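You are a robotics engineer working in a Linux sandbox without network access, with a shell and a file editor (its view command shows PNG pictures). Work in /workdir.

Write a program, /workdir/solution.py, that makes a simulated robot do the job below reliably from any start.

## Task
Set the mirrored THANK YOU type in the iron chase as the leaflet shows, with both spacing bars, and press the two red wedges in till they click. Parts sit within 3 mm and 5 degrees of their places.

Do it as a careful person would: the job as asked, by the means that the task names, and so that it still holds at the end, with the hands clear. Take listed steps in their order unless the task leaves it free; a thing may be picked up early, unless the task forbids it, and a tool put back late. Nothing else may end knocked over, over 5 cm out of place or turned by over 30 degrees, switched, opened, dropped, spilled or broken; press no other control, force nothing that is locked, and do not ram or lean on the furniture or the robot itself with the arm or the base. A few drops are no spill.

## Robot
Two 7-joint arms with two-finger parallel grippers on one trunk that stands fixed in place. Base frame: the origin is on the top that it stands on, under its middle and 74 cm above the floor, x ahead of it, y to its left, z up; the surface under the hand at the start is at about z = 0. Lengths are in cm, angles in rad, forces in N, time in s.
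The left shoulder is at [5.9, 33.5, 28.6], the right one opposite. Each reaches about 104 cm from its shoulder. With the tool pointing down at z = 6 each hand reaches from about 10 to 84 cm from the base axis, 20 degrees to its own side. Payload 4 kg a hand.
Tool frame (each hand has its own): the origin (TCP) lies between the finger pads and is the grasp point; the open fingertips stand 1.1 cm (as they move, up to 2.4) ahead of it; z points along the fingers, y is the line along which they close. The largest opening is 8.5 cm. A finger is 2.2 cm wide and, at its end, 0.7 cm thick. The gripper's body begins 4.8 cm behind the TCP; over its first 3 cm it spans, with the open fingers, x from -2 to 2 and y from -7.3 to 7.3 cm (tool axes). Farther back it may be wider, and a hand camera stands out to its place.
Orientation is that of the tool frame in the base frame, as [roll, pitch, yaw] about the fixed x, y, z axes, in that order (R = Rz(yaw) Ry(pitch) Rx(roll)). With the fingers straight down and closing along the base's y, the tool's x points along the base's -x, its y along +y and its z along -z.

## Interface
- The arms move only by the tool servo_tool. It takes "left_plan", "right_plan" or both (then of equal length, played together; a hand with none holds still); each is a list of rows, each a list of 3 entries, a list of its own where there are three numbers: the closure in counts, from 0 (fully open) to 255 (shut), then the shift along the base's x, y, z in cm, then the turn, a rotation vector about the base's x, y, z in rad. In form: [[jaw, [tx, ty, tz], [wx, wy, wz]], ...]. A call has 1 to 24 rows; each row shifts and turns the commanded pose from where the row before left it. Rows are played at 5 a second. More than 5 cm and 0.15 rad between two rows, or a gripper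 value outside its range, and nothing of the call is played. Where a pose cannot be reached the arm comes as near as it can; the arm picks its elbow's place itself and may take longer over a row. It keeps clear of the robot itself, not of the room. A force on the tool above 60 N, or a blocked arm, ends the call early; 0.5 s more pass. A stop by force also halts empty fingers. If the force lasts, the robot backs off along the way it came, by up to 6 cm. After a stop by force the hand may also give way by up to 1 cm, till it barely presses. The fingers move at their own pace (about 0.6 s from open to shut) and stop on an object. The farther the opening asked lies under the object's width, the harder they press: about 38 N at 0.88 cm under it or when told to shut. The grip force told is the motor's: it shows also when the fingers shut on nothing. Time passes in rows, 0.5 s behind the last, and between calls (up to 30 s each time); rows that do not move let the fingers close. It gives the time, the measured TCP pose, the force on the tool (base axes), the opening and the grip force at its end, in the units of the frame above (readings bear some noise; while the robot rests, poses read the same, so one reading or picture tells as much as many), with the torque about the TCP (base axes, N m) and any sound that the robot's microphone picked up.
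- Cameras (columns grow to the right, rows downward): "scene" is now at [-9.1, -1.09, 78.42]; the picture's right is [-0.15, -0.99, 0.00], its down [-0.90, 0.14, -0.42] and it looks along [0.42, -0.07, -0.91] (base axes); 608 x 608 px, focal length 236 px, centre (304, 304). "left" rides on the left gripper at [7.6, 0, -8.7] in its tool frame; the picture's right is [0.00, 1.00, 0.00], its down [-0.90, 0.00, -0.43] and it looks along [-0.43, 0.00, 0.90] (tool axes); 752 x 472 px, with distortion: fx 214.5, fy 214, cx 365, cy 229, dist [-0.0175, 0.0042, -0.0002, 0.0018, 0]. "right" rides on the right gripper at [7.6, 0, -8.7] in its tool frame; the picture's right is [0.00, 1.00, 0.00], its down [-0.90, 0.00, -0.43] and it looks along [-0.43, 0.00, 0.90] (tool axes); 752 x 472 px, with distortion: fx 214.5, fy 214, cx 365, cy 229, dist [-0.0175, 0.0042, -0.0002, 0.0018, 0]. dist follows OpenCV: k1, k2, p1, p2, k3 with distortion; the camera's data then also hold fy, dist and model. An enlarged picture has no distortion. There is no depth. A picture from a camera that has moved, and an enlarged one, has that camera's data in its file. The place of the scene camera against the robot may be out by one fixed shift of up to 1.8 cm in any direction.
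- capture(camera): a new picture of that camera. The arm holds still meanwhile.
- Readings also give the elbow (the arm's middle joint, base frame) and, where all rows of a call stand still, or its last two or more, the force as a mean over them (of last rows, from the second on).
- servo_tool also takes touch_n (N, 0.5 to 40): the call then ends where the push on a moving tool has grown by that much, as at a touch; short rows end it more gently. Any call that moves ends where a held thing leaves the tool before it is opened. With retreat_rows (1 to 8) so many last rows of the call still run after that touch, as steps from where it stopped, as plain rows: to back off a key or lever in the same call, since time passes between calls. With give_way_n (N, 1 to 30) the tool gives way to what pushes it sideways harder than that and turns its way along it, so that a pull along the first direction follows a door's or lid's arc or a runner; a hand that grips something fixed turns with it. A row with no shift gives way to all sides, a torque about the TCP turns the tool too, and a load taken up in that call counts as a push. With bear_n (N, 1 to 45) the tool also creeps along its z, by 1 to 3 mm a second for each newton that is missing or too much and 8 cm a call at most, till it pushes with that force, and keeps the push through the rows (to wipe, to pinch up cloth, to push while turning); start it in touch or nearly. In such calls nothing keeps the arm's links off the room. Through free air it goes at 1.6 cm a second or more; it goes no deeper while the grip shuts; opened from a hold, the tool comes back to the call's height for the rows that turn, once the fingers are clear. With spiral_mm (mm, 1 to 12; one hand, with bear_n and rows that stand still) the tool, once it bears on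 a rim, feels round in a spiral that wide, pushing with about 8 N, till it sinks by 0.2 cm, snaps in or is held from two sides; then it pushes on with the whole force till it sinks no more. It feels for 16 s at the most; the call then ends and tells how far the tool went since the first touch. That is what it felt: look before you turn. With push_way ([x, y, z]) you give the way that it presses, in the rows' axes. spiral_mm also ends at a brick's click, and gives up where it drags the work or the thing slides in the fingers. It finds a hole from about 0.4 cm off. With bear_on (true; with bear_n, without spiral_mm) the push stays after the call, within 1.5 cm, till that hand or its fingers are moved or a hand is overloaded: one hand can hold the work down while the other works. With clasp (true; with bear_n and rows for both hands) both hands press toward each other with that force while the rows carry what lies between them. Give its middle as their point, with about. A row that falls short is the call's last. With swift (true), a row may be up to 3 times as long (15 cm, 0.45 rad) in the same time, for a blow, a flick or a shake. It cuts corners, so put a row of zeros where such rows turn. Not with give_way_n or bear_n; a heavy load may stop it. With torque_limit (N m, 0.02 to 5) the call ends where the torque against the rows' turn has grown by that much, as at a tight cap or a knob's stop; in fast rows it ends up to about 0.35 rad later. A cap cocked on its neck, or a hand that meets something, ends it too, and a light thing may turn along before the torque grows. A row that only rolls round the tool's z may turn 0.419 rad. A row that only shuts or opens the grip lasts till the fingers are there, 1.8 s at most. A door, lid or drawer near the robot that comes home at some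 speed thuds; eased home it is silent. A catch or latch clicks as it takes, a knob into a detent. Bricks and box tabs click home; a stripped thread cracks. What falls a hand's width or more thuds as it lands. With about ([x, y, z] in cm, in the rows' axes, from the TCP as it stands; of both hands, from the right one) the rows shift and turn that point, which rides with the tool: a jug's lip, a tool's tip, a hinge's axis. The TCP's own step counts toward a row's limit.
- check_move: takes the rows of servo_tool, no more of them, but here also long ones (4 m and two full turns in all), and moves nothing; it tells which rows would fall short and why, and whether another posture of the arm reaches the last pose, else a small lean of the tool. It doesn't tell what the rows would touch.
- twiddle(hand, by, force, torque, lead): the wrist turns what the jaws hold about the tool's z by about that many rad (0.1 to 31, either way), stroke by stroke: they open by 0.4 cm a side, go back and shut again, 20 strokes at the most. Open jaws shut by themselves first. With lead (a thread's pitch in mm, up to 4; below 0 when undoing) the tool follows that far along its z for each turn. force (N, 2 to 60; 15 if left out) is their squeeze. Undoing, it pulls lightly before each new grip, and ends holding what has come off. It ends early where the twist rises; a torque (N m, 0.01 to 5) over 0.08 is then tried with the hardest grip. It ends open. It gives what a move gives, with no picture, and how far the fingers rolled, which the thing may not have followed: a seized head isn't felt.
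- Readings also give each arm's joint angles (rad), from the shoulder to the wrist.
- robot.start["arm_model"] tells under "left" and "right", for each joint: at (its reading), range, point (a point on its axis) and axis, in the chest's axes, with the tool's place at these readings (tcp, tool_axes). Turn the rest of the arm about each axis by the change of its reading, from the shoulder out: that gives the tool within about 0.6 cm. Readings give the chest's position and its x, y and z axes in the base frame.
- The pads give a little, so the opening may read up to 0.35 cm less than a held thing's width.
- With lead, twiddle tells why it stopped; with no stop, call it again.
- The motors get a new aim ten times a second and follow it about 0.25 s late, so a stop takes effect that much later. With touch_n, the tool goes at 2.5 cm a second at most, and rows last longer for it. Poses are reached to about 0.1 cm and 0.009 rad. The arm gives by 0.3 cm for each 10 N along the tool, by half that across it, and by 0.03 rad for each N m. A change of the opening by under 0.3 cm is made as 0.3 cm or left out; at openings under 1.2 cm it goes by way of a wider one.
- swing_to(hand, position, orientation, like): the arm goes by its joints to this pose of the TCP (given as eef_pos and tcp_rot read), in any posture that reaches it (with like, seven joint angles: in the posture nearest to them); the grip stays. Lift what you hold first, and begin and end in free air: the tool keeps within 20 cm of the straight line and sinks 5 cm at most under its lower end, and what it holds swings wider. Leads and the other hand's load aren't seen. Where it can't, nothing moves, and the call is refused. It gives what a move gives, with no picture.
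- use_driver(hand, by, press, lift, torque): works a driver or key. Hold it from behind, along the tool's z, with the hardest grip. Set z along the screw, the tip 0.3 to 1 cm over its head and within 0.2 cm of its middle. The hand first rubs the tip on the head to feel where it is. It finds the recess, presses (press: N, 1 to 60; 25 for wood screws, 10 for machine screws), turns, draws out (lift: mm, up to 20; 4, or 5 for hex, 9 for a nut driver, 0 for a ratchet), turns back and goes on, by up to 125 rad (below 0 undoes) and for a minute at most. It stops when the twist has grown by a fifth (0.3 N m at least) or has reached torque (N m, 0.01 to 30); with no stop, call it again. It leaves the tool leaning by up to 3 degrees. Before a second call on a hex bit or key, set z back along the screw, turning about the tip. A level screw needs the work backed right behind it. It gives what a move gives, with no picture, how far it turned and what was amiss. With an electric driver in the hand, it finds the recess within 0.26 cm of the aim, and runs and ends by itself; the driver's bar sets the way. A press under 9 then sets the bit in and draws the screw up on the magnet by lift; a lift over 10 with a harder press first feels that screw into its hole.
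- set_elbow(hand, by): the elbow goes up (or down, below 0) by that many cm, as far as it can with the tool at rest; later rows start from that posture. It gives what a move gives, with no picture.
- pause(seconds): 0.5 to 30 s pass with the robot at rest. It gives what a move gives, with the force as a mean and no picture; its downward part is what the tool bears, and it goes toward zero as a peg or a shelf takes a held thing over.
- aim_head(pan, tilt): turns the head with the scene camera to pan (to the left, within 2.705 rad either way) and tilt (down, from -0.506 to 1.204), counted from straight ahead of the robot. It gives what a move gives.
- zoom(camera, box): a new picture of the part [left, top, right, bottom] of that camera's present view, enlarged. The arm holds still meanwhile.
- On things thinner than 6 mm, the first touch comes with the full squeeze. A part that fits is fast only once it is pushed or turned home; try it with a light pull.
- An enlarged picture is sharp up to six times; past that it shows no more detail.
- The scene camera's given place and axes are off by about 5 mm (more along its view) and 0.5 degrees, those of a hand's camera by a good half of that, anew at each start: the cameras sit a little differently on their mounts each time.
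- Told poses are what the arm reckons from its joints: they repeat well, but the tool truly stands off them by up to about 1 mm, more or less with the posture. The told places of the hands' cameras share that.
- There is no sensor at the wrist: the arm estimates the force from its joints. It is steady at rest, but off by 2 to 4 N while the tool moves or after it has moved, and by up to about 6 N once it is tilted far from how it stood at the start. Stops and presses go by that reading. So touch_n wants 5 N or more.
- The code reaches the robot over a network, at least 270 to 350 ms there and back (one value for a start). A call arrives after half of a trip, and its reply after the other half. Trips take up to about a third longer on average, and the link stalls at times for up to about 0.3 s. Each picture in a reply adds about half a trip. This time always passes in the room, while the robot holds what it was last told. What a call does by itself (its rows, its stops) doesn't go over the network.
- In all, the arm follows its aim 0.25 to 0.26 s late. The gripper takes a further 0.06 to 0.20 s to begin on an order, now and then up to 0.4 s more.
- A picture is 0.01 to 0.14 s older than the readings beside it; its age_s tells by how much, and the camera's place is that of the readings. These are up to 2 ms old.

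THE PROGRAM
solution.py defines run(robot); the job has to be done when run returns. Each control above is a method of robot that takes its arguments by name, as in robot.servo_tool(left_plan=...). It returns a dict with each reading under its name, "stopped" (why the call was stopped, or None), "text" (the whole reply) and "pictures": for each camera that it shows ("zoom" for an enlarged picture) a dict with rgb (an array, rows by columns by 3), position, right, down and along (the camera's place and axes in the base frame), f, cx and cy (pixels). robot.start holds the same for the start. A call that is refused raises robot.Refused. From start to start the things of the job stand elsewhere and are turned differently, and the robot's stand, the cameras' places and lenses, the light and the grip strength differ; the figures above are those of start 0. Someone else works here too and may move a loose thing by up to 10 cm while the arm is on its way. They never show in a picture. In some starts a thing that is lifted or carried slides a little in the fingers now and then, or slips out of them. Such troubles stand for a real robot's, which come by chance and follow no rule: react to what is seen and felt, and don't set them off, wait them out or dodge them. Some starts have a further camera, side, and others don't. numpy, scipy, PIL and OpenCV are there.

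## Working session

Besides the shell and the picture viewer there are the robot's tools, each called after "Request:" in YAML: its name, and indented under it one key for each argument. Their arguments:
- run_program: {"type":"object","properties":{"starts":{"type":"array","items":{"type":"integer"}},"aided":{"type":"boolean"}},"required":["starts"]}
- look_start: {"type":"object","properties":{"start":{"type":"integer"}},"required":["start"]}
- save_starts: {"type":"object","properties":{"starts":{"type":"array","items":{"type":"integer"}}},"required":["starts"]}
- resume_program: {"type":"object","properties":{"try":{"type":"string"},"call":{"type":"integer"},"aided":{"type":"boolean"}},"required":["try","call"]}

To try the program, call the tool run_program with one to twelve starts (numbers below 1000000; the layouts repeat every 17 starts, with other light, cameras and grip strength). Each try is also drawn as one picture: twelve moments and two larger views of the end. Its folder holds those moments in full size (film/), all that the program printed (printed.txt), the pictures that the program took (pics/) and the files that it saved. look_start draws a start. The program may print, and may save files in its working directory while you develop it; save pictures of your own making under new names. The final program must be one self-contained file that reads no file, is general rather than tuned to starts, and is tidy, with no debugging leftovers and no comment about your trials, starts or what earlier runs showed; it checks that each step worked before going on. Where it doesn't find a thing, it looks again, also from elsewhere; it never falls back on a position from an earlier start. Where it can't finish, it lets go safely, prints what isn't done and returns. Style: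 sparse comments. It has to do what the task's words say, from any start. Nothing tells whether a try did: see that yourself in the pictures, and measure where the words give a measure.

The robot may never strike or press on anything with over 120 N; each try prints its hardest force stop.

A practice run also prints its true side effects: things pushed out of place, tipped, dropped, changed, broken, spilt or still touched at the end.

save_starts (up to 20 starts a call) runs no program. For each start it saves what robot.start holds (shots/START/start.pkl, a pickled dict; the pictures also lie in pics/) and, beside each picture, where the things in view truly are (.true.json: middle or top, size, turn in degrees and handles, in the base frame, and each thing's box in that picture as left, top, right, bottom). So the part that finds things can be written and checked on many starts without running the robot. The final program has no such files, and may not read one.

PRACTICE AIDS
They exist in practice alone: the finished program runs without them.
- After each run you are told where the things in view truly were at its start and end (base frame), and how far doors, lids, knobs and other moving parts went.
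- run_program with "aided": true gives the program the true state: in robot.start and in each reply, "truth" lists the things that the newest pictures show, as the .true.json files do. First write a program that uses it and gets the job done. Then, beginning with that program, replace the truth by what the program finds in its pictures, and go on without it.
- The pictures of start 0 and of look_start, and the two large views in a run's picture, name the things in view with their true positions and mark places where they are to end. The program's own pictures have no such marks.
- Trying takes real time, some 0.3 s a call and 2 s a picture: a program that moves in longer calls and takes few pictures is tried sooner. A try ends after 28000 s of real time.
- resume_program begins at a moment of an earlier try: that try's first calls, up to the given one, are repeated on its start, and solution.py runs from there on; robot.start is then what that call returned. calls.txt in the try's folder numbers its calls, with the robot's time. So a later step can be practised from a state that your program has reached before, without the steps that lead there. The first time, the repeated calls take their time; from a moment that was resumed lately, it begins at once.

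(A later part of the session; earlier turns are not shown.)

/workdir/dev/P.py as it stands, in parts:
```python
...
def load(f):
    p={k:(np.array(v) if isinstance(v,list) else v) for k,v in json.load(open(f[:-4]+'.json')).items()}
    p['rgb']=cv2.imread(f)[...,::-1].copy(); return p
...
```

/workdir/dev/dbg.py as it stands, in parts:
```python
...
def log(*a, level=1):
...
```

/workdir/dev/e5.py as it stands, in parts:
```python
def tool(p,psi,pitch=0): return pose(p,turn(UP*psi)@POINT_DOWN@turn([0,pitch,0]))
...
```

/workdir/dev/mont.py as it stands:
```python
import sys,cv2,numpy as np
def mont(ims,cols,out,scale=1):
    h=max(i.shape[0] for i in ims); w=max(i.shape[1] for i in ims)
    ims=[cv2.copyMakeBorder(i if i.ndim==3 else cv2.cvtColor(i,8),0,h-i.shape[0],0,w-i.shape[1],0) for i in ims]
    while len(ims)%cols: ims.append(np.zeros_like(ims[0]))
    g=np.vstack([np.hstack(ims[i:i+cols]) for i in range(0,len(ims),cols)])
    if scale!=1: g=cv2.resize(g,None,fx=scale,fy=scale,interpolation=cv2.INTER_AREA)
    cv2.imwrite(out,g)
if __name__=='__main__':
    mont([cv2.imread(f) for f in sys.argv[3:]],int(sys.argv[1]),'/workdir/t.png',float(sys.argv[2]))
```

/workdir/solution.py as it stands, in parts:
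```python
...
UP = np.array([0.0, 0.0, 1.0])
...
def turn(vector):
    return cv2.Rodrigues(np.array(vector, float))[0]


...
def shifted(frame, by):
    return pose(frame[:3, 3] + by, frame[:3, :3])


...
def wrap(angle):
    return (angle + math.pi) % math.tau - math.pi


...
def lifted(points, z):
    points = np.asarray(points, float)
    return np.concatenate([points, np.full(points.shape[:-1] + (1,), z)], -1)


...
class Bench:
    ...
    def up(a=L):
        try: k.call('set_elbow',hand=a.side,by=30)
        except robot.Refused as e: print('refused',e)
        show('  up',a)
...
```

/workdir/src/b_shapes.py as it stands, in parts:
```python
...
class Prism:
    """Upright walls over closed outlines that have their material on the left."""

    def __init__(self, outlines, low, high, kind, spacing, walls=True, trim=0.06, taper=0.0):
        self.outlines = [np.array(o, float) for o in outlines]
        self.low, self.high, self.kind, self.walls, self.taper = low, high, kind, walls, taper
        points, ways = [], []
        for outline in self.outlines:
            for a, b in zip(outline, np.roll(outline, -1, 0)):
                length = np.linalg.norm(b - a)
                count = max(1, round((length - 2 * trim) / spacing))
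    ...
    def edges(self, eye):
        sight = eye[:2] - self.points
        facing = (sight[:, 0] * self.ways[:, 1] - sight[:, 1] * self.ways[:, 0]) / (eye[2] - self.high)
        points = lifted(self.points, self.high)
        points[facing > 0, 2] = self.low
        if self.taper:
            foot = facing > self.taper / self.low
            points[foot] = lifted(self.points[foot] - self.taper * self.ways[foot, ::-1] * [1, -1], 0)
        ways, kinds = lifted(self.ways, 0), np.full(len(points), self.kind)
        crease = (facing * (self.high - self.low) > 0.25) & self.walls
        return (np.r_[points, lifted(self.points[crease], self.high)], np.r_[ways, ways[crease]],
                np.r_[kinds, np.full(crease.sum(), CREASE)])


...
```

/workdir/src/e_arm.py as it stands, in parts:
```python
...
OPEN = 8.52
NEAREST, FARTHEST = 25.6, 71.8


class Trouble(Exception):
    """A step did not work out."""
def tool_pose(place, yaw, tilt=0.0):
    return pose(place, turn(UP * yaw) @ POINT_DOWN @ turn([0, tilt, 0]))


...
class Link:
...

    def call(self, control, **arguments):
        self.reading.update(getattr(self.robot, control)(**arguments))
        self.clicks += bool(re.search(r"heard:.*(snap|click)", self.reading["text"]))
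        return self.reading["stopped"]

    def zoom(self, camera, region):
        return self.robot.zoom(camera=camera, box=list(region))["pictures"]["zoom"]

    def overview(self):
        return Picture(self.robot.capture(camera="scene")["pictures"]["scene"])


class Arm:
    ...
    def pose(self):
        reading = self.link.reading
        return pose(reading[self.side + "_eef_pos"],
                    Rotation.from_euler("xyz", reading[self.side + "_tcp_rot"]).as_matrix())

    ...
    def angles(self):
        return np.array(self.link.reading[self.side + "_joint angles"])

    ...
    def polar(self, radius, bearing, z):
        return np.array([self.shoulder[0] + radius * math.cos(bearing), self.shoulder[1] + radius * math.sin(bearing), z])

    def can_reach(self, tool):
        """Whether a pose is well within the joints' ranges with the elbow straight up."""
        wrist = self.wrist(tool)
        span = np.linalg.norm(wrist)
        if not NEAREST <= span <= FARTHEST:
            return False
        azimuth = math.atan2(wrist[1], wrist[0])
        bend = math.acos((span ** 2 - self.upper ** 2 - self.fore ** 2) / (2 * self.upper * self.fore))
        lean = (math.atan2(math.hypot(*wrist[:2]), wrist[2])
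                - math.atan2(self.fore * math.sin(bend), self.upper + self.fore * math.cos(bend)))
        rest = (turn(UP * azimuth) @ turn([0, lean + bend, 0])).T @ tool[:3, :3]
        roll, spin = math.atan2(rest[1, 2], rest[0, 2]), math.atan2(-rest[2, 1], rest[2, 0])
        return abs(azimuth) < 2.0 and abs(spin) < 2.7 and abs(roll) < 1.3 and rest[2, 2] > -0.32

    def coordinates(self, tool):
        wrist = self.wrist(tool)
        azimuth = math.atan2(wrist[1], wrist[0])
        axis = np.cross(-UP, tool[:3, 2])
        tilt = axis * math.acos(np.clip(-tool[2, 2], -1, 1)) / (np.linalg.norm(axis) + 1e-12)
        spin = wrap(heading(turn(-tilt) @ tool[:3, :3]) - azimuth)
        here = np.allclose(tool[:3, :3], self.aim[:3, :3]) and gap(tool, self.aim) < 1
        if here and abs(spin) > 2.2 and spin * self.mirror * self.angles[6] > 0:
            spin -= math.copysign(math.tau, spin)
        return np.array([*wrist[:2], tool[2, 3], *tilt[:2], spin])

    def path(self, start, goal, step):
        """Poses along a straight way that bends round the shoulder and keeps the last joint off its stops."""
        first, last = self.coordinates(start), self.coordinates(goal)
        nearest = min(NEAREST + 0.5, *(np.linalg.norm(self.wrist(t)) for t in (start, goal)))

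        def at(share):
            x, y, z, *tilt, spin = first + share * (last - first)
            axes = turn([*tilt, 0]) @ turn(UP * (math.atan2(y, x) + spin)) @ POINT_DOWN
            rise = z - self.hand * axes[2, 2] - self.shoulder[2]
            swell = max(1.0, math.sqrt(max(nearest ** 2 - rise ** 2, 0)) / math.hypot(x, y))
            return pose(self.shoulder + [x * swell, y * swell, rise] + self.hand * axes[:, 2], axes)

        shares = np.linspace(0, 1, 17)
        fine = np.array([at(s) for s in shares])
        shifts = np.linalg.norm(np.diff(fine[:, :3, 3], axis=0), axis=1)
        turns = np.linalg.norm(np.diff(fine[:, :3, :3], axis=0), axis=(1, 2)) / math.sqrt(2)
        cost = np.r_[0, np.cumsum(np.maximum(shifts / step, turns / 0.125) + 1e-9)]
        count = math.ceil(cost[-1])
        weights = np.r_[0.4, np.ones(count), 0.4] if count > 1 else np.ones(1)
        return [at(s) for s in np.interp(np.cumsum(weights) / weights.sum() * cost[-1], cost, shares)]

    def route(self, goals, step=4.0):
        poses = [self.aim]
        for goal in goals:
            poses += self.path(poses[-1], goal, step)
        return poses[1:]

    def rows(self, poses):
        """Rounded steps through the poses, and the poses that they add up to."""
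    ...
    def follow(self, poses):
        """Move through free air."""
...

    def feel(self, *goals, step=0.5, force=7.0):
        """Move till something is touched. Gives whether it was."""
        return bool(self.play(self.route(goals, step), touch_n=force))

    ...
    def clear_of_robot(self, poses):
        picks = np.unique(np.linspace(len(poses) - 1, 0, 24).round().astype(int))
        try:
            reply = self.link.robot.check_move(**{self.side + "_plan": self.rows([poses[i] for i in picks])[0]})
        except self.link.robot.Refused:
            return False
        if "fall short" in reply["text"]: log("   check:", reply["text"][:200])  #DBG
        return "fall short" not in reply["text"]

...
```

```bash
cd /workdir && head -75 runs/012_start3/log.txt | cut -c1-190; tail -5 runs/012_start3/printed.txt | cut -c1-300; ls runs/012_start3; cat dev/P.py
```

```text
   2   0.0~     chase? [29.75 88.67] 0.212365984916687
   2   0.0    chase None
   3   0.0~     chase? [20.63 68.5 ] 0.19502347707748413
   3   0.0    chase None
   4   0.0~     id [16.  53.8] [('Y', 0.71), ('heart', 0.59), ('star', 0.57), ('wedge', 0.54), ('bar', 0.29)] [('Y', 0.93, 0.07), ('heart', 0.56, 0.06), ('star', 0.41, 0.05), ('wedge', 0.59,
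   4   0.0    found Y [16.58 53.72 0.00 yaw -102.4 tilt 0.0] 0.93
   4   0.0~     id [16.   63.02] [('U', 0.64), ('O', 0.56), ('heart', 0.51), ('wedge', 0.52), ('bar', 0.26)] [('U', 0.79, 0.03), ('O', 0.55, 0.03), ('heart', 0.57, 0.04), ('wedge', 0.52, 0.0
   4   0.0    found U [16.54 63.32 0.00 yaw -54.2 tilt 0.0] 0.79
   4   0.0~     id [24.26 57.2 ] [('H', 0.21), ('star', 0.2), ('U', 0.19), ('wedge', 0.23), ('bar', 0.32)] [('bar', 0.54, 0.01)]
   4   0.0~     id [30.08 49.43] [('U', 0.27), ('H', 0.24), ('K', 0.23), ('wedge', 0.15), ('bar', 0.32)] [('bar', 0.52, 0.01)]
   4   0.0~     id [24.74 48.94] [('U', 0.23), ('H', 0.2), ('K', 0.17), ('wedge', 0.21), ('bar', 0.3)] []
   5   0.0~     id [16.   70.79] [('star', 0.67), ('heart', 0.56), ('T', 0.45), ('wedge', 0.6), ('bar', 0.24)] [('star', 1.0, -0.05), ('heart', 0.55, -0.05), ('T', 0.47, -0.04), ('wedge', 0.
   5   0.0    found star [16.12 71.34 0.00 yaw -9.7 tilt 0.0] 1.0
   5   0.0~     id [27.17 74.68] [('heart', 0.76), ('star', 0.58), ('Y', 0.5), ('wedge', 0.54), ('bar', 0.28)] [('heart', 0.98, 0.04), ('star', 0.56, 0.03), ('Y', 0.48, 0.03), ('wedge', 0.56
   5   0.0    found heart [26.93 74.37 0.00 yaw -73.8 tilt 0.0] 0.98
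   6   0.0~     id [25.23 36.81] [('heart', 0.41), ('star', 0.41), ('T', 0.37), ('wedge', 0.82), ('bar', 0.24)] [('heart', 0.29, 0.87), ('star', 0.33, 0.87), ('T', 0.3, 0.87), ('wedge', 0.87
   6   0.0    found wedge [24.15 38.17 0.00 yaw 17.5 tilt 0.0] 0.87
   7   0.0~     id [31.06 80.5 ] [('K', 0.64), ('heart', 0.55), ('star', 0.53), ('wedge', 0.59), ('bar', 0.25)] [('K', 0.84, 0.04), ('heart', 0.57, 0.04), ('star', 0.69, 0.04), ('wedge', 0.7
   7   0.0    found K [31.34 80.65 0.00 yaw 159.2 tilt 0.0] 0.84
   7   0.0~     id [39.79 73.71] [('N', 0.63), ('H', 0.58), ('U', 0.54), ('wedge', 0.55), ('bar', 0.21)] [('N', 0.86, 0.04), ('H', 0.66, 0.04), ('U', 0.51, 0.04), ('wedge', 0.71, 0.04)]
   7   0.0    found N [40.06 73.61 0.00 yaw -46.5 tilt 0.0] 0.86
   7   0.0~     id [37.85 82.93] [('O', 0.67), ('U', 0.57), ('heart', 0.54), ('wedge', 0.56), ('bar', 0.3)] [('O', 0.85, -0.02), ('U', 0.61, -0.02), ('heart', 0.62, -0.02), ('wedge', 0.59, 0
   7   0.0    found O [38.49 83.34 0.00 yaw 47.8 tilt 0.0] 0.85
   8   0.0~     id [44.16 63.02] [('heart', 0.47), ('star', 0.46), ('T', 0.41), ('wedge', 0.85), ('bar', 0.3)] [('heart', 0.52, 0.9), ('star', 0.52, 0.9), ('T', 0.4, 0.9), ('wedge', 1.0, 0.9
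   8   0.0    found wedge [43.95 63.08 0.00 yaw 76.3 tilt 0.0] 1.0
   9   0.0~     id [47.56 82.93] [('T', 0.3), ('U', 0.29), ('star', 0.28), ('wedge', 0.4), ('bar', 0.46)] [('wedge', 0.13, 0.29), ('bar', 0.29, 0.3)]
  10   0.0~     id [ 9.21 30.01] [('T', 0.11), ('heart', 0.11), ('star', 0.09), ('wedge', 0.14), ('bar', 0.24)] []
  10   0.0~     id [ 8.72 35.35] [('Y', 0.11), ('T', 0.11), ('heart', 0.1), ('wedge', 0.15), ('bar', 0.23)] []
  11   0.0~     id [-6.33 29.52] [('T', 0.27), ('heart', 0.27), ('star', 0.26), ('wedge', 0.31), ('bar', 0.41)] [('wedge', 0.47, 0.12), ('bar', 0.53, 0.16)]
  12   0.0~     id [-6.33 60.11] [('heart', 0.19), ('star', 0.17), ('Y', 0.15), ('wedge', 0.26), ('bar', 0.36)] [('bar', 0.37, 0.15)]
  12   0.0~     id [-6.33 52.34] [('heart', 0.19), ('star', 0.18), ('T', 0.16), ('wedge', 0.29), ('bar', 0.37)] [('bar', 0.53, 0.16)]
  14   0.0~     chase? [32.4  56.49] 0.7345662117004395
  14   0.0    chase ('[31.65 57.14 -0.07 yaw -90.0 tilt 0.5]', 0.7964601516723633)
  15   0.0~     chase? [30.   42.53] 0.3023754954338074
  15   0.0    chase ('[31.46 42.18 0.36 yaw 0.7 tilt 1.1]', 0.30527639389038086)
  16   0.0~     id [25.62 16.17] [('heart', 0.23), ('A', 0.2), ('star', 0.2), ('wedge', 0.3), ('bar', 0.22)] []
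  16   0.0~     id [33.89 15.19] [('heart', 0.38), ('star', 0.35), ('Y', 0.33), ('wedge', 0.47), ('bar', 0.26)] [('heart', 0.2, 0.73), ('star', 0.2, 0.72), ('Y', 0.22, 0.73), ('wedge', 0.21,
  16   0.0~     id [33.4   8.87] [('K', 0.18), ('heart', 0.18), ('T', 0.16), ('wedge', 0.13), ('bar', 0.25)] []
  16   0.0~     id [32.91 22.49] [('heart', 0.28), ('T', 0.26), ('A', 0.25), ('wedge', 0.37), ('bar', 0.29)] [('wedge', 0.21, 0.15)]
  16   0.0~     id [26.11 22.98] [('heart', 0.32), ('O', 0.31), ('star', 0.3), ('wedge', 0.4), ('bar', 0.26)] [('heart', 0.22, -0.21), ('O', 0.19, -0.2), ('wedge', 0.23, -0.2)]
  17   0.0~     id [42.16 34.16] [('A', 0.72), ('heart', 0.61), ('Y', 0.58), ('wedge', 0.63), ('bar', 0.3)] [('A', 0.93, 0.04), ('heart', 0.66, 0.05), ('Y', 0.58, 0.05), ('wedge', 0.62, 0.03
  17   0.0    found A [41.60 34.12 0.00 yaw 166.4 tilt 0.0] 0.93
  17   0.0~     id [35.35 29.3 ] [('T', 0.72), ('heart', 0.53), ('star', 0.52), ('wedge', 0.61), ('bar', 0.31)] [('T', 0.96, 0.03), ('heart', 0.53, -0.02), ('star', 0.5, -0.0), ('wedge', 0.7
  17   0.0    found T [34.54 28.53 0.00 yaw 113.6 tilt 0.0] 0.96
  17   0.0~     id [37.29 43.41] [('H', 0.71), ('U', 0.55), ('heart', 0.55), ('wedge', 0.53), ('bar', 0.69)] [('H', 0.9, 0.06), ('U', 0.51, 0.06), ('heart', 0.59, 0.06), ('wedge', 0.49, 0.04
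  17   0.0    found H [37.04 43.77 0.00 yaw -14.3 tilt 0.0] 0.9
  17   0.0~     id [44.1  49.24] [('T', 0.24), ('U', 0.22), ('K', 0.22), ('wedge', 0.25), ('bar', 0.78)] [('bar', 0.97, 0.32)]
  17   0.0    found bar [44.14 50.57 0.00 yaw 86.9 tilt 0.0] 0.97
  17   0.0~     id [51.4  23.95] [('heart', 0.3), ('T', 0.29), ('star', 0.29), ('wedge', 0.49), ('bar', 0.35)] [('heart', 0.32, 0.29), ('wedge', 0.37, 0.29), ('bar', 0.34, 0.26)]
  17   0.0~     id [54.32 35.62] [('heart', 0.19), ('star', 0.18), ('Y', 0.18), ('wedge', 0.26), ('bar', 0.28)] []
  17   0.0~     id [40.7  22.49] [('heart', 0.33), ('star', 0.28), ('T', 0.28), ('wedge', 0.46), ('bar', 0.36)] [('heart', 0.34, 0.0), ('wedge', 0.5, -0.01), ('bar', 0.26, 0.26)]
  17   0.0~     id [38.27 49.24] [('U', 0.3), ('H', 0.3), ('T', 0.29), ('wedge', 0.31), ('bar', 0.85)] [('U', 0.21, 0.05), ('wedge', 0.36, 0.03), ('bar', 0.97, 0.32)]
  18   0.0~     id [ 62.59 -29.56] [('Y', 0.16), ('star', 0.14), ('A', 0.14), ('wedge', 0.14), ('bar', 0.31)] [('bar', 0.12, 0.01)]
  18   0.0~     id [ 55.29 -19.83] [('heart', 0.25), ('star', 0.25), ('T', 0.22), ('wedge', 0.28), ('bar', 0.31)] [('bar', 0.11, 0.01)]
  18   0.0~     id [ 55.29 -24.69] [('heart', 0.18), ('star', 0.18), ('A', 0.17), ('wedge', 0.2), ('bar', 0.3)] [('bar', 0.13, 0.03)]
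  19   0.0~     id [ 19.3  -38.31] [('heart', 0.0), ('star', 0.0), ('U', 0.0), ('wedge', 0.0), ('bar', 0.29)] []
  19   0.0~     id [ 19.3  -34.91] [('T', 0.01), ('O', 0.01), ('heart', 0.01), ('wedge', 0.01), ('bar', 0.22)] []
  19   0.0~     id [ 26.59 -26.15] [('heart', 0.28), ('T', 0.28), ('O', 0.25), ('wedge', 0.43), ('bar', 0.36)] [('wedge', 0.29, -0.15), ('bar', 0.15, -0.11)]
  19   0.0~     id [ 26.59 -46.09] [('T', 0.17), ('Y', 0.16), ('U', 0.15), ('wedge', 0.13), ('bar', 0.29)] []
  20   0.0~     id [24.65 49.24] [('H', 0.29), ('U', 0.27), ('N', 0.26), ('wedge', 0.23), ('bar', 0.29)] []
  21   0.0~     id [40.7   8.87] [('heart', 0.33), ('star', 0.29), ('T', 0.26), ('wedge', 0.49), ('bar', 0.45)] [('heart', 0.29, -0.04), ('wedge', 0.56, -0.04), ('bar', 0.42, -0.04)]
  21   0.0~     id [49.45  8.87] [('heart', 0.33), ('star', 0.3), ('T', 0.3), ('wedge', 0.38), ('bar', 0.37)] [('heart', 0.36, 0.28), ('star', 0.3, 0.29), ('wedge', 0.31, 0.31), ('bar', 0.24
  21   0.0~     id [30.   -1.83] [('Y', 0.12), ('T', 0.11), ('K', 0.11), ('wedge', 0.14), ('bar', 0.22)] []
  21   0.0~     id [36.81 -0.86] [('T', 0.09), ('heart', 0.09), ('K', 0.09), ('wedge', 0.14), ('bar', 0.16)] []
  22   0.0~     id [ 42.16 -30.53] [('heart', 0.2), ('star', 0.19), ('T', 0.18), ('wedge', 0.31), ('bar', 0.25)] [('wedge', 0.38, -0.04)]
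  22   0.0~     id [ 46.53 -25.18] [('heart', 0.24), ('star', 0.24), ('T', 0.22), ('wedge', 0.32), ('bar', 0.27)] [('wedge', 0.33, -0.05)]
  22   0.0~     id [ 44.1  -19.34] [('T', 0.28), ('heart', 0.25), ('star', 0.23), ('wedge', 0.34), ('bar', 0.28)] [('wedge', 0.31, -0.04)]
  22   0.0~     id [ 35.83 -29.56] [('heart', 0.2), ('T', 0.19), ('star', 0.18), ('wedge', 0.26), ('bar', 0.25)] []
  22   0.0~     id [ 37.29 -18.37] [('heart', 0.22), ('Y', 0.21), ('star', 0.2), ('wedge', 0.32), ('bar', 0.29)] [('wedge', 0.48, -0.04)]
  22   0.0~     id [ 33.4  -22.75] [('heart', 0.24), ('T', 0.23), ('star', 0.21), ('wedge', 0.34), ('bar', 0.28)] [('wedge', 0.27, -0.03)]
  23   0.0~     id [ 26.11 -21.77] [('Y', 0.29), ('star', 0.29), ('U', 0.29), ('wedge', 0.34), ('bar', 0.47)] [('wedge', 0.24, -0.15), ('bar', 0.15, -0.13)]
  23   0.0~     id [30.   -7.18] [('heart', 0.1), ('star', 0.09), ('K', 0.09), ('wedge', 0.15), ('bar', 0.24)] []
  23   0.0~     id [ 26.11 -17.4 ] [('U', 0.28), ('heart', 0.27), ('T', 0.27), ('wedge', 0.41), ('bar', 0.47)] [('wedge', 0.18, -0.25), ('bar', 0.13, -0.13)]
  24   0.0~     id [55.29 -9.61] [('K', 0.31), ('heart', 0.28), ('H', 0.26), ('wedge', 0.26), ('bar', 0.28)] [('K', 0.24, -0.0)]
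  25   0.0~     id [56.26 16.17] [('heart', 0.18), ('star', 0.16), ('T', 0.15), ('wedge', 0.25), ('bar', 0.33)] [('bar', 0.53, 0.02)]
1329.0  END the wedge does not go in
calls.txt
film
film.png
fits.pkl
log.txt
map.png
pics
printed.txt
solution.py
import sys,glob,json,pickle,time,os
sys.path.insert(0,'/workdir/dev')
from mont import mont
for _f in sorted(glob.glob('/workdir/src/*.py')):
    exec(compile(open(_f).read(),_f,'exec'))
def load(f):
    p={k:(np.array(v) if isinstance(v,list) else v) for k,v in json.load(open(f[:-4]+'.json')).items()}
    p['rgb']=cv2.imread(f)[...,::-1].copy(); return p
def draw(s,im=None):
    p=s.picture
    if im is None: im=p.rgb[...,::-1].astype(np.uint8).copy()
    pts,_,k=s.shape.edges(carry(inverse(s.pose),p.eye))
    for u in p.project(carry(s.pose,pts)): cv2.circle(im,tuple(np.int32(u*16+.5)),16,(255,0,255),-1,cv2.LINE_AA,4)
    if s.edges:
        e=edge_errors(p,s.pose,s.edges)
        for u,x in zip(s.edges['pixels'],e):
            if abs(x)<max(.9,.022*p.scale(s.pose[:3,3])): cv2.circle(im,tuple(np.int32(u*16+.5)),20,(255,255,0),-1,cv2.LINE_AA,4)
    return im

exec(open('/workdir/dev/dbg.py').read())
SH=dict(BLOCKS,bar=BAR,wedge=WEDGE,chase=CHASE)
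def rundir(r): return glob.glob(f'/workdir/runs/{r}*')[0] if not os.path.isdir(str(r)) else r
def picfile(r,call):
    r=rundir(r)
    z=[int(l.split()[0]) for l in open(r+'/calls.txt') if l.split()[-1] in('zoom','capture')]
    fs=sorted(f for f in glob.glob(r+'/pics/*.png') if not os.path.basename(f).startswith('000') and (f.endswith('zoom.png') or f.endswith('scene.png')))
    return fs[len(fs)-len(z)+z.index(call)]
def fits(r):
    out=[]
    with open(rundir(r)+'/fits.pkl','rb') as f:
        while True:
            try: out.append(pickle.load(f))
            except EOFError: return out
def pic(r,d):
    p=Picture(load(picfile(r,d['call']))); p.camera,p.told=d['camera'],d['told']
    p.hide([carry(d['tool'],s) for s in finger_solids(d['width'])]); return p
def shape_of(d):
    sh=copy.copy(SH[d['name']]); sh.neighbours=[(SH[n],m) for n,m in d['among']]; return sh
def overlay(r,d,p=None):
    p=p or pic(r,d)
    if not d['name']: return p.rgb[...,::-1].astype(np.uint8).copy()
    sh=shape_of(d); s=Sighting(sh,d['pose'],d['support'],p,trace_edges(p,sh,d['pose'],max(1.6,.04*p.scale(d['pose'][:3,3]))))
    im=draw(s); cv2.putText(im,f"{d['call']} {d['name']} {d['support']:.2f}",(5,22),0,.7,(255,255,0),2); return im
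```

```bash
cd /workdir && grep -E "  view|found|PLAN K" runs/012_start3/log.txt | cut -c1-120 | head -60; grep "bar'," runs/012_start3/log.txt | grep -E "id \[(4[6-9]|5[0-5])\.[0-9 ]* (7[89]|8[0-9])" | cut -c1-250
```

```text
   4   0.0    found Y [16.58 53.72 0.00 yaw -102.4 tilt 0.0] 0.93
   4   0.0    found U [16.54 63.32 0.00 yaw -54.2 tilt 0.0] 0.79
   5   0.0    found star [16.12 71.34 0.00 yaw -9.7 tilt 0.0] 1.0
   5   0.0    found heart [26.93 74.37 0.00 yaw -73.8 tilt 0.0] 0.98
   6   0.0    found wedge [24.15 38.17 0.00 yaw 17.5 tilt 0.0] 0.87
   7   0.0    found K [31.34 80.65 0.00 yaw 159.2 tilt 0.0] 0.84
   7   0.0    found N [40.06 73.61 0.00 yaw -46.5 tilt 0.0] 0.86
   7   0.0    found O [38.49 83.34 0.00 yaw 47.8 tilt 0.0] 0.85
   8   0.0    found wedge [43.95 63.08 0.00 yaw 76.3 tilt 0.0] 1.0
  17   0.0    found A [41.60 34.12 0.00 yaw 166.4 tilt 0.0] 0.93
  17   0.0    found T [34.54 28.53 0.00 yaw 113.6 tilt 0.0] 0.96
  17   0.0    found H [37.04 43.77 0.00 yaw -14.3 tilt 0.0] 0.9
  17   0.0    found bar [44.14 50.57 0.00 yaw 86.9 tilt 0.0] 0.97
  32  54.5   view left [16.08 67.55 33.  ]
  35  54.5    found U [15.65 64.05 0.00 yaw -54.5 tilt 0.0] 0.97
  43  69.0   view left [33.83 55.82 33.  ]
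  57  88.1   view left [41.86 36.12 33.  ]
  70 110.7   view left [37.37 15.32 33.  ]
  85 134.9   view left [21.91  0.7  33.  ]
  99 160.3   view right [ 39.16 -18.99  33.  ]
 113 184.3   view right [25.45 -2.72 33.  ]
 130 217.9   view left [30.25 69.7  31.  ]
 132 217.9    found bar [52.04 82.63 0.00 yaw -11.7 tilt 0.0] 1.0
 132 217.9    found bar [53.62 82.31 0.00 yaw -11.8 tilt 0.0] 0.8
 138 217.9  PLAN K ('left', 0, 0.0) cost 1.9 [31.34 80.65 0.00 yaw 159.2 tilt 0.0] 
 250 421.6    found T [41.96 29.35 0.00 yaw 114.8 tilt 0.0] 1.0
   9   0.0~     id [47.56 82.93] [('T', 0.3), ('U', 0.29), ('star', 0.28), ('wedge', 0.4), ('bar', 0.46)] [('wedge', 0.13, 0.29), ('bar', 0.29, 0.3)]
  60  88.1~     id [47.07 83.73] [('heart', 0.26), ('Y', 0.26), ('T', 0.26), ('wedge', 0.42), ('bar', 0.57)] [('wedge', 0.2, 0.21), ('bar', 0.68, 0.28)]
 132 217.9~     id [48.09 83.24] [('star', 0.27), ('heart', 0.27), ('T', 0.26), ('wedge', 0.36), ('bar', 0.8)] [('wedge', 0.43, 0.23), ('bar', 1.0, 0.28)]
 541 841.6~     id [52.04 82.63] [('U', 0.27), ('K', 0.26), ('star', 0.24), ('wedge', 0.29), ('bar', 0.82)] [('bar', 1.0, 0.25)]
```

View /workdir/runs/012_start3/film.png

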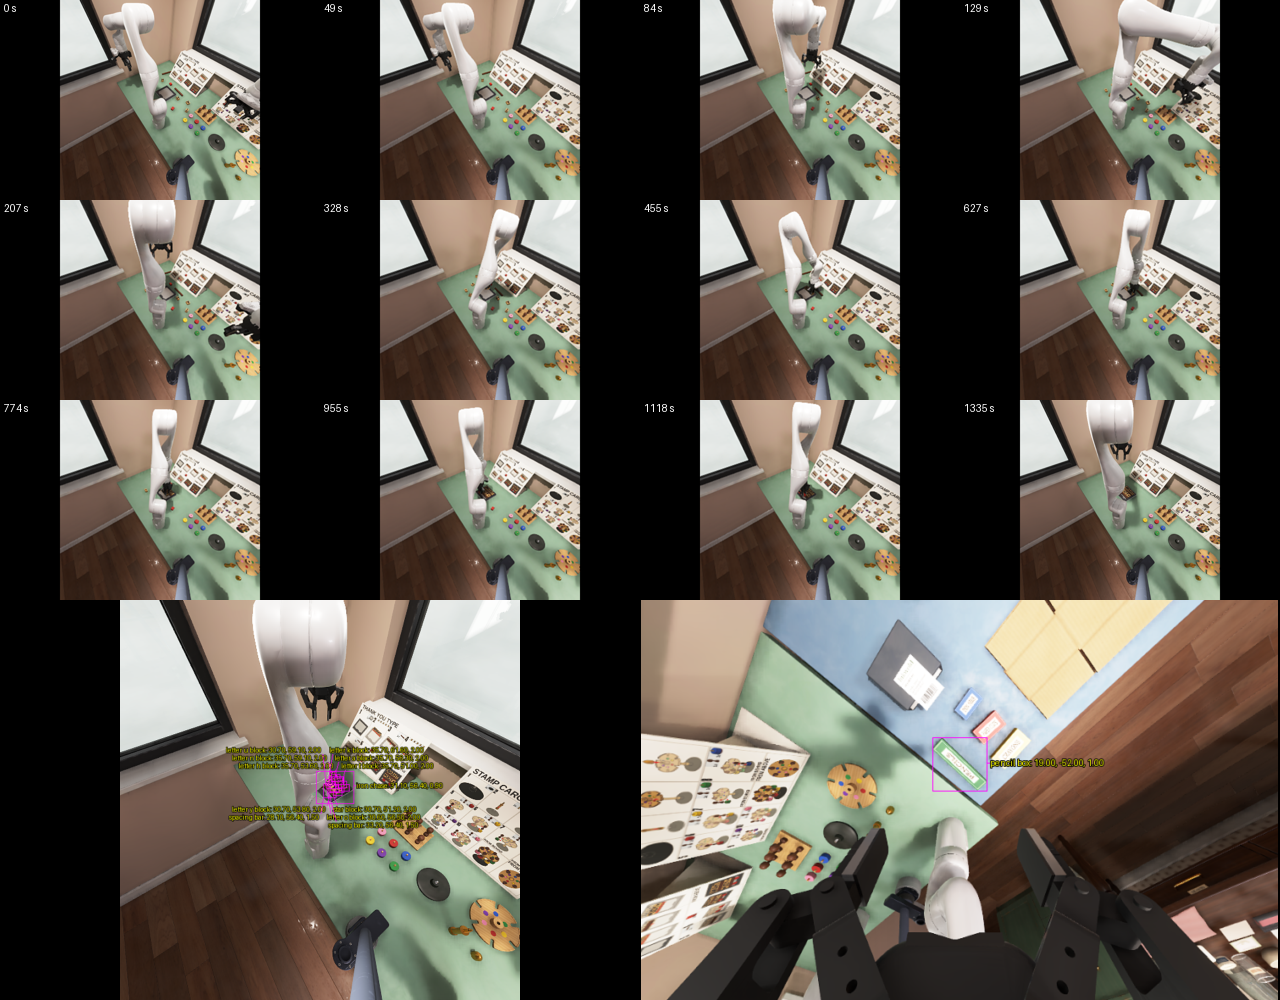

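```bash
cd /workdir && grep -E "ELBOW|stop:" runs/012_start4/log.txt | cut -c1-200 | head -40; python3 - <<'E'
import pickle,numpy as np,glob,json
np.set_printoptions(precision=2,suppress=True,linewidth=200)
for s in range(37):
    d=pickle.load(open(f'shots/{s}/start.pkl','rb'))
    print(s,np.array(d['left_eef_pos']),np.array(d['left_joint angles']),np.array(d['left_elbow']).round(0),'|',np.array(d['right_eef_pos']),np.array(d['right_joint angles']))
E
```

```text
 217 352.4     stop: stopped in row 9 (left hand): the force on the tool changed by as much as was asked; the commanded pose now li [-1.1, -1.0, -0.1]
 229 368.4     stop: stopped in row 6 (left hand): the held thing left the tool; the commanded pose is now the measured one [-0.6, -0.1, -0.2]
 422 596.9    ELBOW [32.58, 39.31, 60.5] wall 44.0
 422 596.9     stop: stopped in row 5 (left hand): the arm was blocked (upper arm on something outside); the commanded pose is now  [-1.2, -5.1, 1.7]
0 [42.37 17.89 32.98] [-0.1   0.26 -0.65  1.54  0.16  1.4   2.59] [16. 35. 69.] | [ 46.14 -28.77  32.49] [-0.74  0.59 -1.44  1.51  0.59  1.55  2.45]
1 [44.14 12.9  33.88] [-0.02  0.38 -0.75  1.4   0.25  1.47  2.42] [21. 34. 68.] | [ 47.11 -27.15  27.13] [-0.67  0.69 -1.43  1.61  0.69  1.45  2.33]
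2 [20.97 78.13 26.74] [-1.04  0.43  0.32  1.45 -0.14  1.28 -1.77] [14. 49. 67.] | [37.13  6.3  30.78] [ 0.91  0.47  0.02  1.24 -0.01  1.43  2.25]
3 [ 7.04 80.54 29.2 ] [-1.36  0.41  0.29  1.39 -0.12  1.35 -1.49] [ 9. 50. 67.] | [37.4   4.25 31.84] [ 0.92  0.43  0.09  1.27 -0.04  1.44  2.3 ]
4 [43.22 15.7  24.61] [-0.07  0.39 -0.7   1.68  0.27  1.17  2.44] [21. 35. 68.] | [ 47.09 -27.14  34.45] [-0.64  0.53 -1.31  1.42  0.52  1.57  2.51]
5 [45.25  8.25 30.95] [ 0.31  0.41 -0.38  1.37  0.15  1.4   2.45] [22. 28. 67.] | [ 40.42 -36.29  29.58] [-2.25 -0.74 -1.29  1.75 -0.7   1.63 -2.12]
6 [46.07 59.52 26.95] [-0.32  0.45  0.41  1.43 -0.18  1.3  -2.4 ] [23. 39. 66.] | [37.33  4.18 27.69] [ 0.87  0.45  0.01  1.38 -0.    1.32  2.28]
7 [16.77 66.27 34.37] [-0.92  0.09  0.38  1.65 -0.03  1.41 -1.84] [ 8. 36. 70.] | [37.34  4.8  33.94] [ 0.92  0.43  0.07  1.2  -0.03  1.51  2.29]
8 [20.78 78.18 25.04] [-0.95  0.46  0.47  1.49 -0.21  1.24 -1.7 ] [16. 49. 66.] | [37.55  0.56 28.81] [ 0.8   0.38 -0.02  1.44  0.01  1.32  2.32]
9 [20.84 78.18 28.57] [-1.02  0.42  0.37  1.41 -0.15  1.34 -1.75] [15. 48. 67.] | [37.25  5.56 32.34] [ 0.89  0.45  0.02  1.23 -0.01  1.47  2.26]
10 [44.33 12.21 25.25] [ 0.17  0.39 -0.46  1.59  0.18  1.2   2.48] [22. 31. 68.] | [ 48.05 -25.44  27.48] [-0.56  0.59 -1.22  1.56  0.56  1.38  2.44]
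11 [ 6.57 80.24 30.64] [-1.16  0.43  0.63  1.37 -0.25  1.42 -1.35] [13. 50. 67.] | [37.64  1.41 33.36] [ 0.85  0.38  0.04  1.3  -0.01  1.46  2.33]
12 [45.1   8.93 26.62] [ 0.23  0.44 -0.49  1.49  0.21  1.27  2.4 ] [23. 30. 67.] | [ 44.   -31.89  31.21] [-0.89  0.65 -1.6   1.61  0.65  1.55  2.41]
13 [41.94 18.89 33.19] [-0.16  0.25 -0.69  1.55  0.16  1.4   2.61] [16. 35. 70.] | [ 52.   -15.85  24.33] [-0.1   0.6  -0.78  1.41  0.42  1.3   2.44]
14 [ 6.44 80.07 28.38] [-1.47  0.4   0.13  1.42 -0.05  1.32 -1.53] [ 7. 50. 67.] | [37.32  4.71 30.92] [ 0.91  0.44  0.06  1.28 -0.02  1.42  2.29]
15 [42.92 16.57 27.18] [-0.11  0.35 -0.72  1.65  0.24  1.24  2.48] [20. 35. 68.] | [ 42.82 -16.93  33.16] [-0.11  0.29 -0.69  1.51  0.18  1.41  2.54]
16 [43.93 13.49 29.38] [-0.04  0.39 -0.74  1.52  0.27  1.33  2.41] [22. 34. 68.] | [ 47.73 -26.02  29.18] [-0.62  0.65 -1.38  1.53  0.64  1.48  2.37]
17 [42.58 17.31 28.24] [-0.06  0.3  -0.61  1.64  0.18  1.25  2.56] [18. 34. 69.] | [ 49.47 -22.5   27.97] [-0.4   0.56 -1.06  1.49  0.49  1.38  2.46]
18 [42.82 16.75 26.83] [-0.13  0.35 -0.74  1.66  0.25  1.23  2.48] [20. 36. 68.] | [ 42.5  -17.47  28.99] [-0.2   0.33 -0.8   1.63  0.24  1.29  2.49]
19 [ 6.2  67.7  32.58] [-1.46  0.09  0.12  1.7  -0.01  1.35 -1.56] [ 6. 37. 71.] | [37.54  1.91 27.16] [0.83 0.41 0.   1.45 0.   1.28 2.31]
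20 [ 6.18 67.65 34.05] [-1.49  0.09  0.08  1.66 -0.01  1.4  -1.56] [ 6. 37. 70.] | [37.02  6.42 31.09] [ 0.94  0.47  0.07  1.24 -0.03  1.44  2.27]
21 [49.38 22.53 24.64] [-0.1   0.43 -0.49  1.57  0.21  1.2   2.71] [23. 35. 67.] | [ 50.38 -20.46  26.04] [-0.27  0.55 -0.88  1.49  0.43  1.31  2.49]
22 [44.96  9.56 30.62] [ 0.24  0.39 -0.44  1.41  0.17  1.38  2.45] [22. 30. 68.] | [ 43.13 -32.99  26.08] [ 1.02  0.52  1.52  1.81 -0.53  1.33 -2.5 ]
23 [42.41 46.17 28.15] [ 0.51  0.35  1.17  1.72 -0.34  1.29 -2.41] [19. 26. 68.] | [37.53  2.94 31.11] [ 0.92  0.41  0.12  1.32 -0.04  1.41  2.33]
24 [ 6.82 80.55 26.87] [-1.27  0.44  0.43  1.45 -0.19  1.29 -1.42] [11. 51. 66.] | [37.6   1.23 29.75] [ 0.81  0.39 -0.02  1.41  0.01  1.35  2.31]
25 [20.58 78.12 30.93] [-0.91  0.43  0.56  1.36 -0.22  1.42 -1.69] [16. 47. 67.] | [37.5   2.94 26.19] [ 0.85  0.44  0.01  1.44 -0.    1.26  2.3 ]
26 [20.69 78.15 29.31] [-0.91  0.43  0.54  1.4  -0.22  1.37 -1.69] [17. 48. 67.] | [37.16  5.77 31.37] [0.89 0.46 0.   1.24 0.   1.44 2.25]
27 [53.5   9.49 25.77] [ 0.18  0.62 -0.51  1.23  0.29  1.36  2.47] [30. 29. 63.] | [ 36.08 -28.46  34.66] [ 1.99 -0.56  1.19  1.77  0.51  1.59  2.3 ]
28 [ 6.18 67.65 34.45] [-1.47  0.08  0.11  1.65 -0.01  1.41 -1.56] [ 6. 37. 71.] | [37.6   2.74 25.33] [ 0.83  0.44 -0.03  1.46  0.02  1.23  2.29]
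29 [44.38 12.04 25.3 ] [ 0.13  0.41 -0.54  1.59  0.22  1.21  2.44] [22. 32. 67.] | [ 45.79 -29.33  32.18] [-0.77  0.61 -1.47  1.53  0.6   1.54  2.44]
30 [51.6  16.98 25.91] [-0.09  0.55 -0.71  1.41  0.36  1.31  2.5 ] [28. 36. 65.] | [ 43.32 -15.48  25.72] [-0.08  0.38 -0.72  1.66  0.27  1.2   2.44]
31 [ 6.42 80.05 29.7 ] [-1.4   0.4   0.24  1.39 -0.1   1.36 -1.49] [ 8. 49. 67.] | [37.42  4.35 24.03] [ 0.86  0.48 -0.01  1.45  0.    1.21  2.27]
32 [43.93 13.54 30.03] [-0.01  0.37 -0.69  1.51  0.24  1.34  2.44] [21. 34. 68.] | [ 49.71 -21.98  29.77] [-0.41  0.59 -1.14  1.43  0.53  1.46  2.42]
33 [44.71 10.66 29.27] [ 0.14  0.41 -0.57  1.46  0.22  1.33  2.42] [22. 31. 67.] | [ 52.77 -24.59  24.46] [-0.37  0.62 -0.94  1.47  0.51  1.31  2.53]
34 [42.64 17.16 34.88] [-0.07  0.27 -0.64  1.47  0.16  1.46  2.58] [17. 34. 69.] | [ 45.57 -29.6   32.13] [-0.78  0.61 -1.49  1.54  0.61  1.55  2.44]
35 [43.87 13.86 24.55] [-0.02  0.42 -0.7   1.64  0.29  1.19  2.4 ] [23. 34. 67.] | [ 41.31 -20.19  33.85] [-0.54  0.38 -1.25  1.56  0.36  1.46  2.41]
36 [20.38 77.82 30.89] [-1.03  0.4   0.36  1.37 -0.14  1.4  -1.75] [14. 48. 67.] | [37.18  5.6  26.66] [ 0.9   0.48  0.02  1.36 -0.01  1.3   2.26]
```

```bash
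cd /workdir && for r in 010_start0 012_start1 012_start2 012_start3; do echo $r; grep "miss" runs/$r/log.txt | sed 's/.*\] \[//; s/\]//' | awk 'NF==7{n++; if(n%12==0) printf "%s,%s,%s  ", $1,$2,$3} END{print ""}'; done; cat dev/g14.py | head -60; ls shots/4
```

```text
010_start0
-1.81,-0.93,-1.86  0.61,0.81,-0.62  1.2,0.65,0.2  1.,0.71,0.26  0.39,0.63,-0.59  0.41,0.6,-0.7  0.78,0.63,-0.02  
012_start1
0.45,0.53,-0.41  0.62,0.76,-0.49  0.57,0.72,-0.56  0.42,0.61,-0.65  0.76,1.22,-0.91  -0.44,-0.08,-0.65  -0.35,-0.05,-0.58  0.95,0.78,-0.3  0.74,0.59,-0.38  0.73,0.59,-0.39  1.25,0.52,0.19  0.73,0.52,-0.3  0.71,0.52,-0.34  0.81,0.4,-0.38  0.92,0.52,-0.31  
012_start2
-0.79,0.68,0.4  -0.19,0.51,0.42  -1.18,0.81,-0.03  -0.78,0.57,0.57  -0.56,0.85,0.65  1.32,1.18,-0.21  -0.48,0.52,0.87  -0.47,0.51,0.88  0.11,0.51,0.85  -0.49,0.48,0.83  
012_start3
-1.12,0.49,-0.38  -0.55,0.75,0.44  -0.33,0.5,0.01  -1.1,0.62,-0.78  -0.62,0.48,-0.08  -0.32,0.42,-0.01  -0.31,0.41,-0.01  -0.71,0.44,0.01  -0.78,0.48,0.05  -0.79,0.46,0.02  -0.68,1.15,0.44  -0.88,0.48,0.09  -1.1,0.44,-0.22  -1.1,0.43,0.13  -1.02,0.42,0.15  -0.77,0.47,0.19  -0.72,0.47,0.24  -0.7,0.47,0.26  -0.86,0.36,0.36  0.17,-0.09,0.93  
from P import *
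np.set_printoptions(precision=4)
for n in (0,1,5,9):
    st=pickle.load(open(f'shots/{n}/start.pkl','rb'))
    for side in ('left','right'):
        T=pose(st[side+'_eef_pos'],Rotation.from_euler('xyz',st[side+'_tcp_rot']).as_matrix())
        c=inverse(T)@Picture(st['pictures'][side]).told
        print(n,side,c[:3,3],rotvec(c[:3,:3]))
pics
start.pkl
```

```bash
cd /workdir && cp -r src src_bak1 && python3 - <<'E'
import re
def sub(f, old, new, n=1):
    s=open(f).read()
    assert s.count(old)>=1, (f, old)
    assert n!=1 or s.count(old)==1, (f, old, s.count(old))
    open(f,'w').write(s.replace(old,new))

# ---- wedge model
sub('src/b_shapes.py','''            foot = facing > self.taper / self.low
            points[foot] = lifted(self.points[foot] - self.taper * self.ways[foot, ::-1] * [1, -1], 0)
''','''            foot = facing > np.abs(self.ways[:, 0]) * self.taper / self.low
            points[foot] = lifted(self.points[foot] * [1, 1 - self.taper / self.points[:, 1].max()], 0)
''')
sub('src/b_shapes.py','''    """Upright walls over closed outlines that have their material on the left."""
''','''    """Upright walls over closed outlines that have their material on the left; a taper thins the foot along y."""
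''')

# ---- arm
f='src/e_arm.py'
sub(f,'''NEAREST, FARTHEST = 25.6, 71.8
''','''NEAREST, FARTHEST = 25.6, 71.8
LEAST_LEAN, LEFT_SWIVEL = 0.22, -0.42
''')
sub(f,'''    def call(self, control, **arguments):
        self.reading.update(getattr(self.robot, control)(**arguments))
''','''    def ask(self, control, **arguments):
        try:
            return getattr(self.robot, control)(**arguments)
        except self.robot.Refused as refusal:
            raise Trouble(str(refusal)) from None

    def call(self, control, **arguments):
        self.reading.update(self.ask(control, **arguments))
''')
sub(f,'''self.robot.zoom(camera=camera, box=list(region))''','''self.ask("zoom", camera=camera, box=list(region))''')
sub(f,'''self.robot.capture(camera="scene")''','''self.ask("capture", camera="scene")''')
s=open(f).read()
a=s.index("    def can_reach(self, tool):"); b=s.index("    def coordinates(self, tool):")
s=s[:a]+'''    def posture(self, tool):
        """The joint angles for a pose with the elbow straight up."""
        wrist = self.wrist(tool)
        azimuth = math.atan2(wrist[1], wrist[0])
        bend = math.acos((wrist @ wrist - self.upper ** 2 - self.fore ** 2) / (2 * self.upper * self.fore))
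        lean = (math.atan2(math.hypot(*wrist[:2]), wrist[2])
                - math.atan2(self.fore * math.sin(bend), self.upper + self.fore * math.cos(bend)))
        rest = (turn(UP * azimuth) @ turn([0, lean + bend, 0])).T @ tool[:3, :3]
        roll, spin = math.atan2(rest[1, 2], rest[0, 2]), math.atan2(rest[2, 1], -rest[2, 0])
        return [-self.mirror * azimuth, lean, 0, bend, -self.mirror * roll, math.acos(np.clip(rest[2, 2], -1, 1)),
                -self.mirror * wrap(spin + math.pi)]

    def can_reach(self, tool):
        if not NEAREST <= np.linalg.norm(self.wrist(tool)) <= FARTHEST:
            return False
        azimuth, lean, _, _, roll, pitch, spin = self.posture(tool)
        return abs(azimuth) < 2.0 and lean > 0.12 and abs(roll) < 1.3 and pitch < 1.9 and abs(spin) < 2.7

    def room(self, wrist):
        """Below 1 where the wrist crowds the shoulder or the upper arm stands so upright that it may flip."""
        folded = (NEAREST + 0.5) ** 2 - wrist[2] ** 2
        upright = self.fore ** 2 - (self.upper * math.cos(LEAST_LEAN) - wrist[2]) ** 2
        return math.hypot(*wrist[:2]) / max(math.sqrt(max(folded, 0)),
                                            self.upper * math.sin(LEAST_LEAN) + math.sqrt(max(upright, 0)))

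    def eased(self, tool):
        wrist = self.wrist(tool)
        return shifted(tool, wrist * [1, 1, 0] * max(0.0, 1 / self.room(wrist) - 1))

    def mind_elbow(self):
        """Keep the left elbow leaning away from the wall beside it, and the right one up."""
        wrist = self.wrist(self.pose)
        axis = wrist / np.linalg.norm(wrist)
        level = math.hypot(*axis[:2])
        side = np.cross(UP, axis) / level
        elbow = np.array(self.link.reading[self.side + "_elbow"]) - self.shoulder
        across, over = elbow @ side, elbow @ np.cross(axis, side)
        swivel = math.atan2(across, over)
        by = 0.0
        if self.side == "left" and swivel < 0:
            if abs(swivel - LEFT_SWIVEL) > 0.14:
                by = level * (math.hypot(across, over) * math.cos(LEFT_SWIVEL) - over)
        elif abs(across) > 8:
            by = 30.0
        if abs(by) >= 0.5:
            with contextlib.suppress(Trouble):
                self.link.call("set_elbow", hand=self.side, by=round(by, 1))
        log("   elbow", round(swivel, 2), round(across, 1), "by", round(by, 1), self.link.reading[self.side + "_elbow"], self.angles, level=2)  #DBG

    def unflip(self):
        """Get out of the posture in which the shoulder is bent backward."""
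        if self.angles[1] < 0:
            with contextlib.suppress(Trouble):
                self.link.call("swing_to", hand=self.side, position=self.aim[:3, 3].tolist(), like=self.posture(self.aim),
                               orientation=Rotation.from_matrix(self.aim[:3, :3]).as_euler("xyz").tolist())
            self.aim = self.pose
            log("  unflip", self.angles)  #DBG

'''+s[b:]
open(f,'w').write(s)
sub(f,'''        nearest = min(NEAREST + 0.5, *(np.linalg.norm(self.wrist(t)) for t in (start, goal)))
''','''        rooms = [min(1.0, self.room(self.wrist(t))) for t in (start, goal)]
''')
sub(f,'''            swell = max(1.0, math.sqrt(max(nearest ** 2 - rise ** 2, 0)) / math.hypot(x, y))
''','''            swell = max(1.0, np.interp(share, (0, 1), rooms) / self.room((x, y, rise)))
''')
sub(f,'''    def feel(self, *goals''','''    def sweep(self, poses):
        """Follow a long way in stages, as the elbow drifts while the hand turns."""
        turned = np.cumsum(np.linalg.norm(np.diff(poses[:, :3, :3], axis=0), axis=(1, 2))) / math.sqrt(2)
        for stage in np.split(poses, np.flatnonzero(np.diff(turned // 0.8)) + 1):
            self.follow(stage)
            self.mind_elbow()

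    def feel(self, *goals''')
sub(f,'''        try:
            reply = self.link.robot.check_move(**{self.side + "_plan": self.rows([poses[i] for i in picks])[0]})
        except self.link.robot.Refused:
            return False
''','''        try:
            reply = self.link.ask("check_move", **{self.side + "_plan": self.rows([poses[i] for i in picks])[0]})
        except Trouble:
            return False
''')
E
cat > dev/e9.py <<'E'

def run(robot):
    np.set_printoptions(precision=2,suppress=True,linewidth=200)
    k=Link(robot); L,R=Arm(k,'left'),Arm(k,'right')
    def show(t,a=L):
        print(f'{t:10s}',k.reading['time'],a.angles,np.array(k.reading[a.side+'_elbow']),10*(a.pose[:3,3]-a.aim[:3,3]),np.array(a.posture(a.aim)))
    def go(a,*T): a.sweep(np.array(a.route(T)))
    show('R',R)
    try:
        go(R,R.eased(tool_pose(R.polar(30,-.6,42),-.6))); show('Rpark',R)
    except Trouble as e: show('R '+str(e),R)
    R.unflip(); show('unflip',R); print(k.reading['text'][:200])
    L.mind_elbow(); show('L')
    p=L.polar(40,-.5,31)
    go(L,L.eased(tool_pose(p,-.5))); show('0')
    for s in (-1.3,-2.6,0,2.6,-1,0): go(L,L.eased(tool_pose(p,-.5+s))); show(str(s))
    p=L.polar(60,-.8,31)
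    for s in (0,-2.6,2.,0): go(L,L.eased(tool_pose(p,-.8+s,.1))); show('far'+str(s))
E
cat src/[a-f]*.py dev/dbg.py dev/e9.py > solution.py; python3 -c "
import ast;ast.parse(open('/workdir/solution.py').read())"
```

```text
(no output)
```

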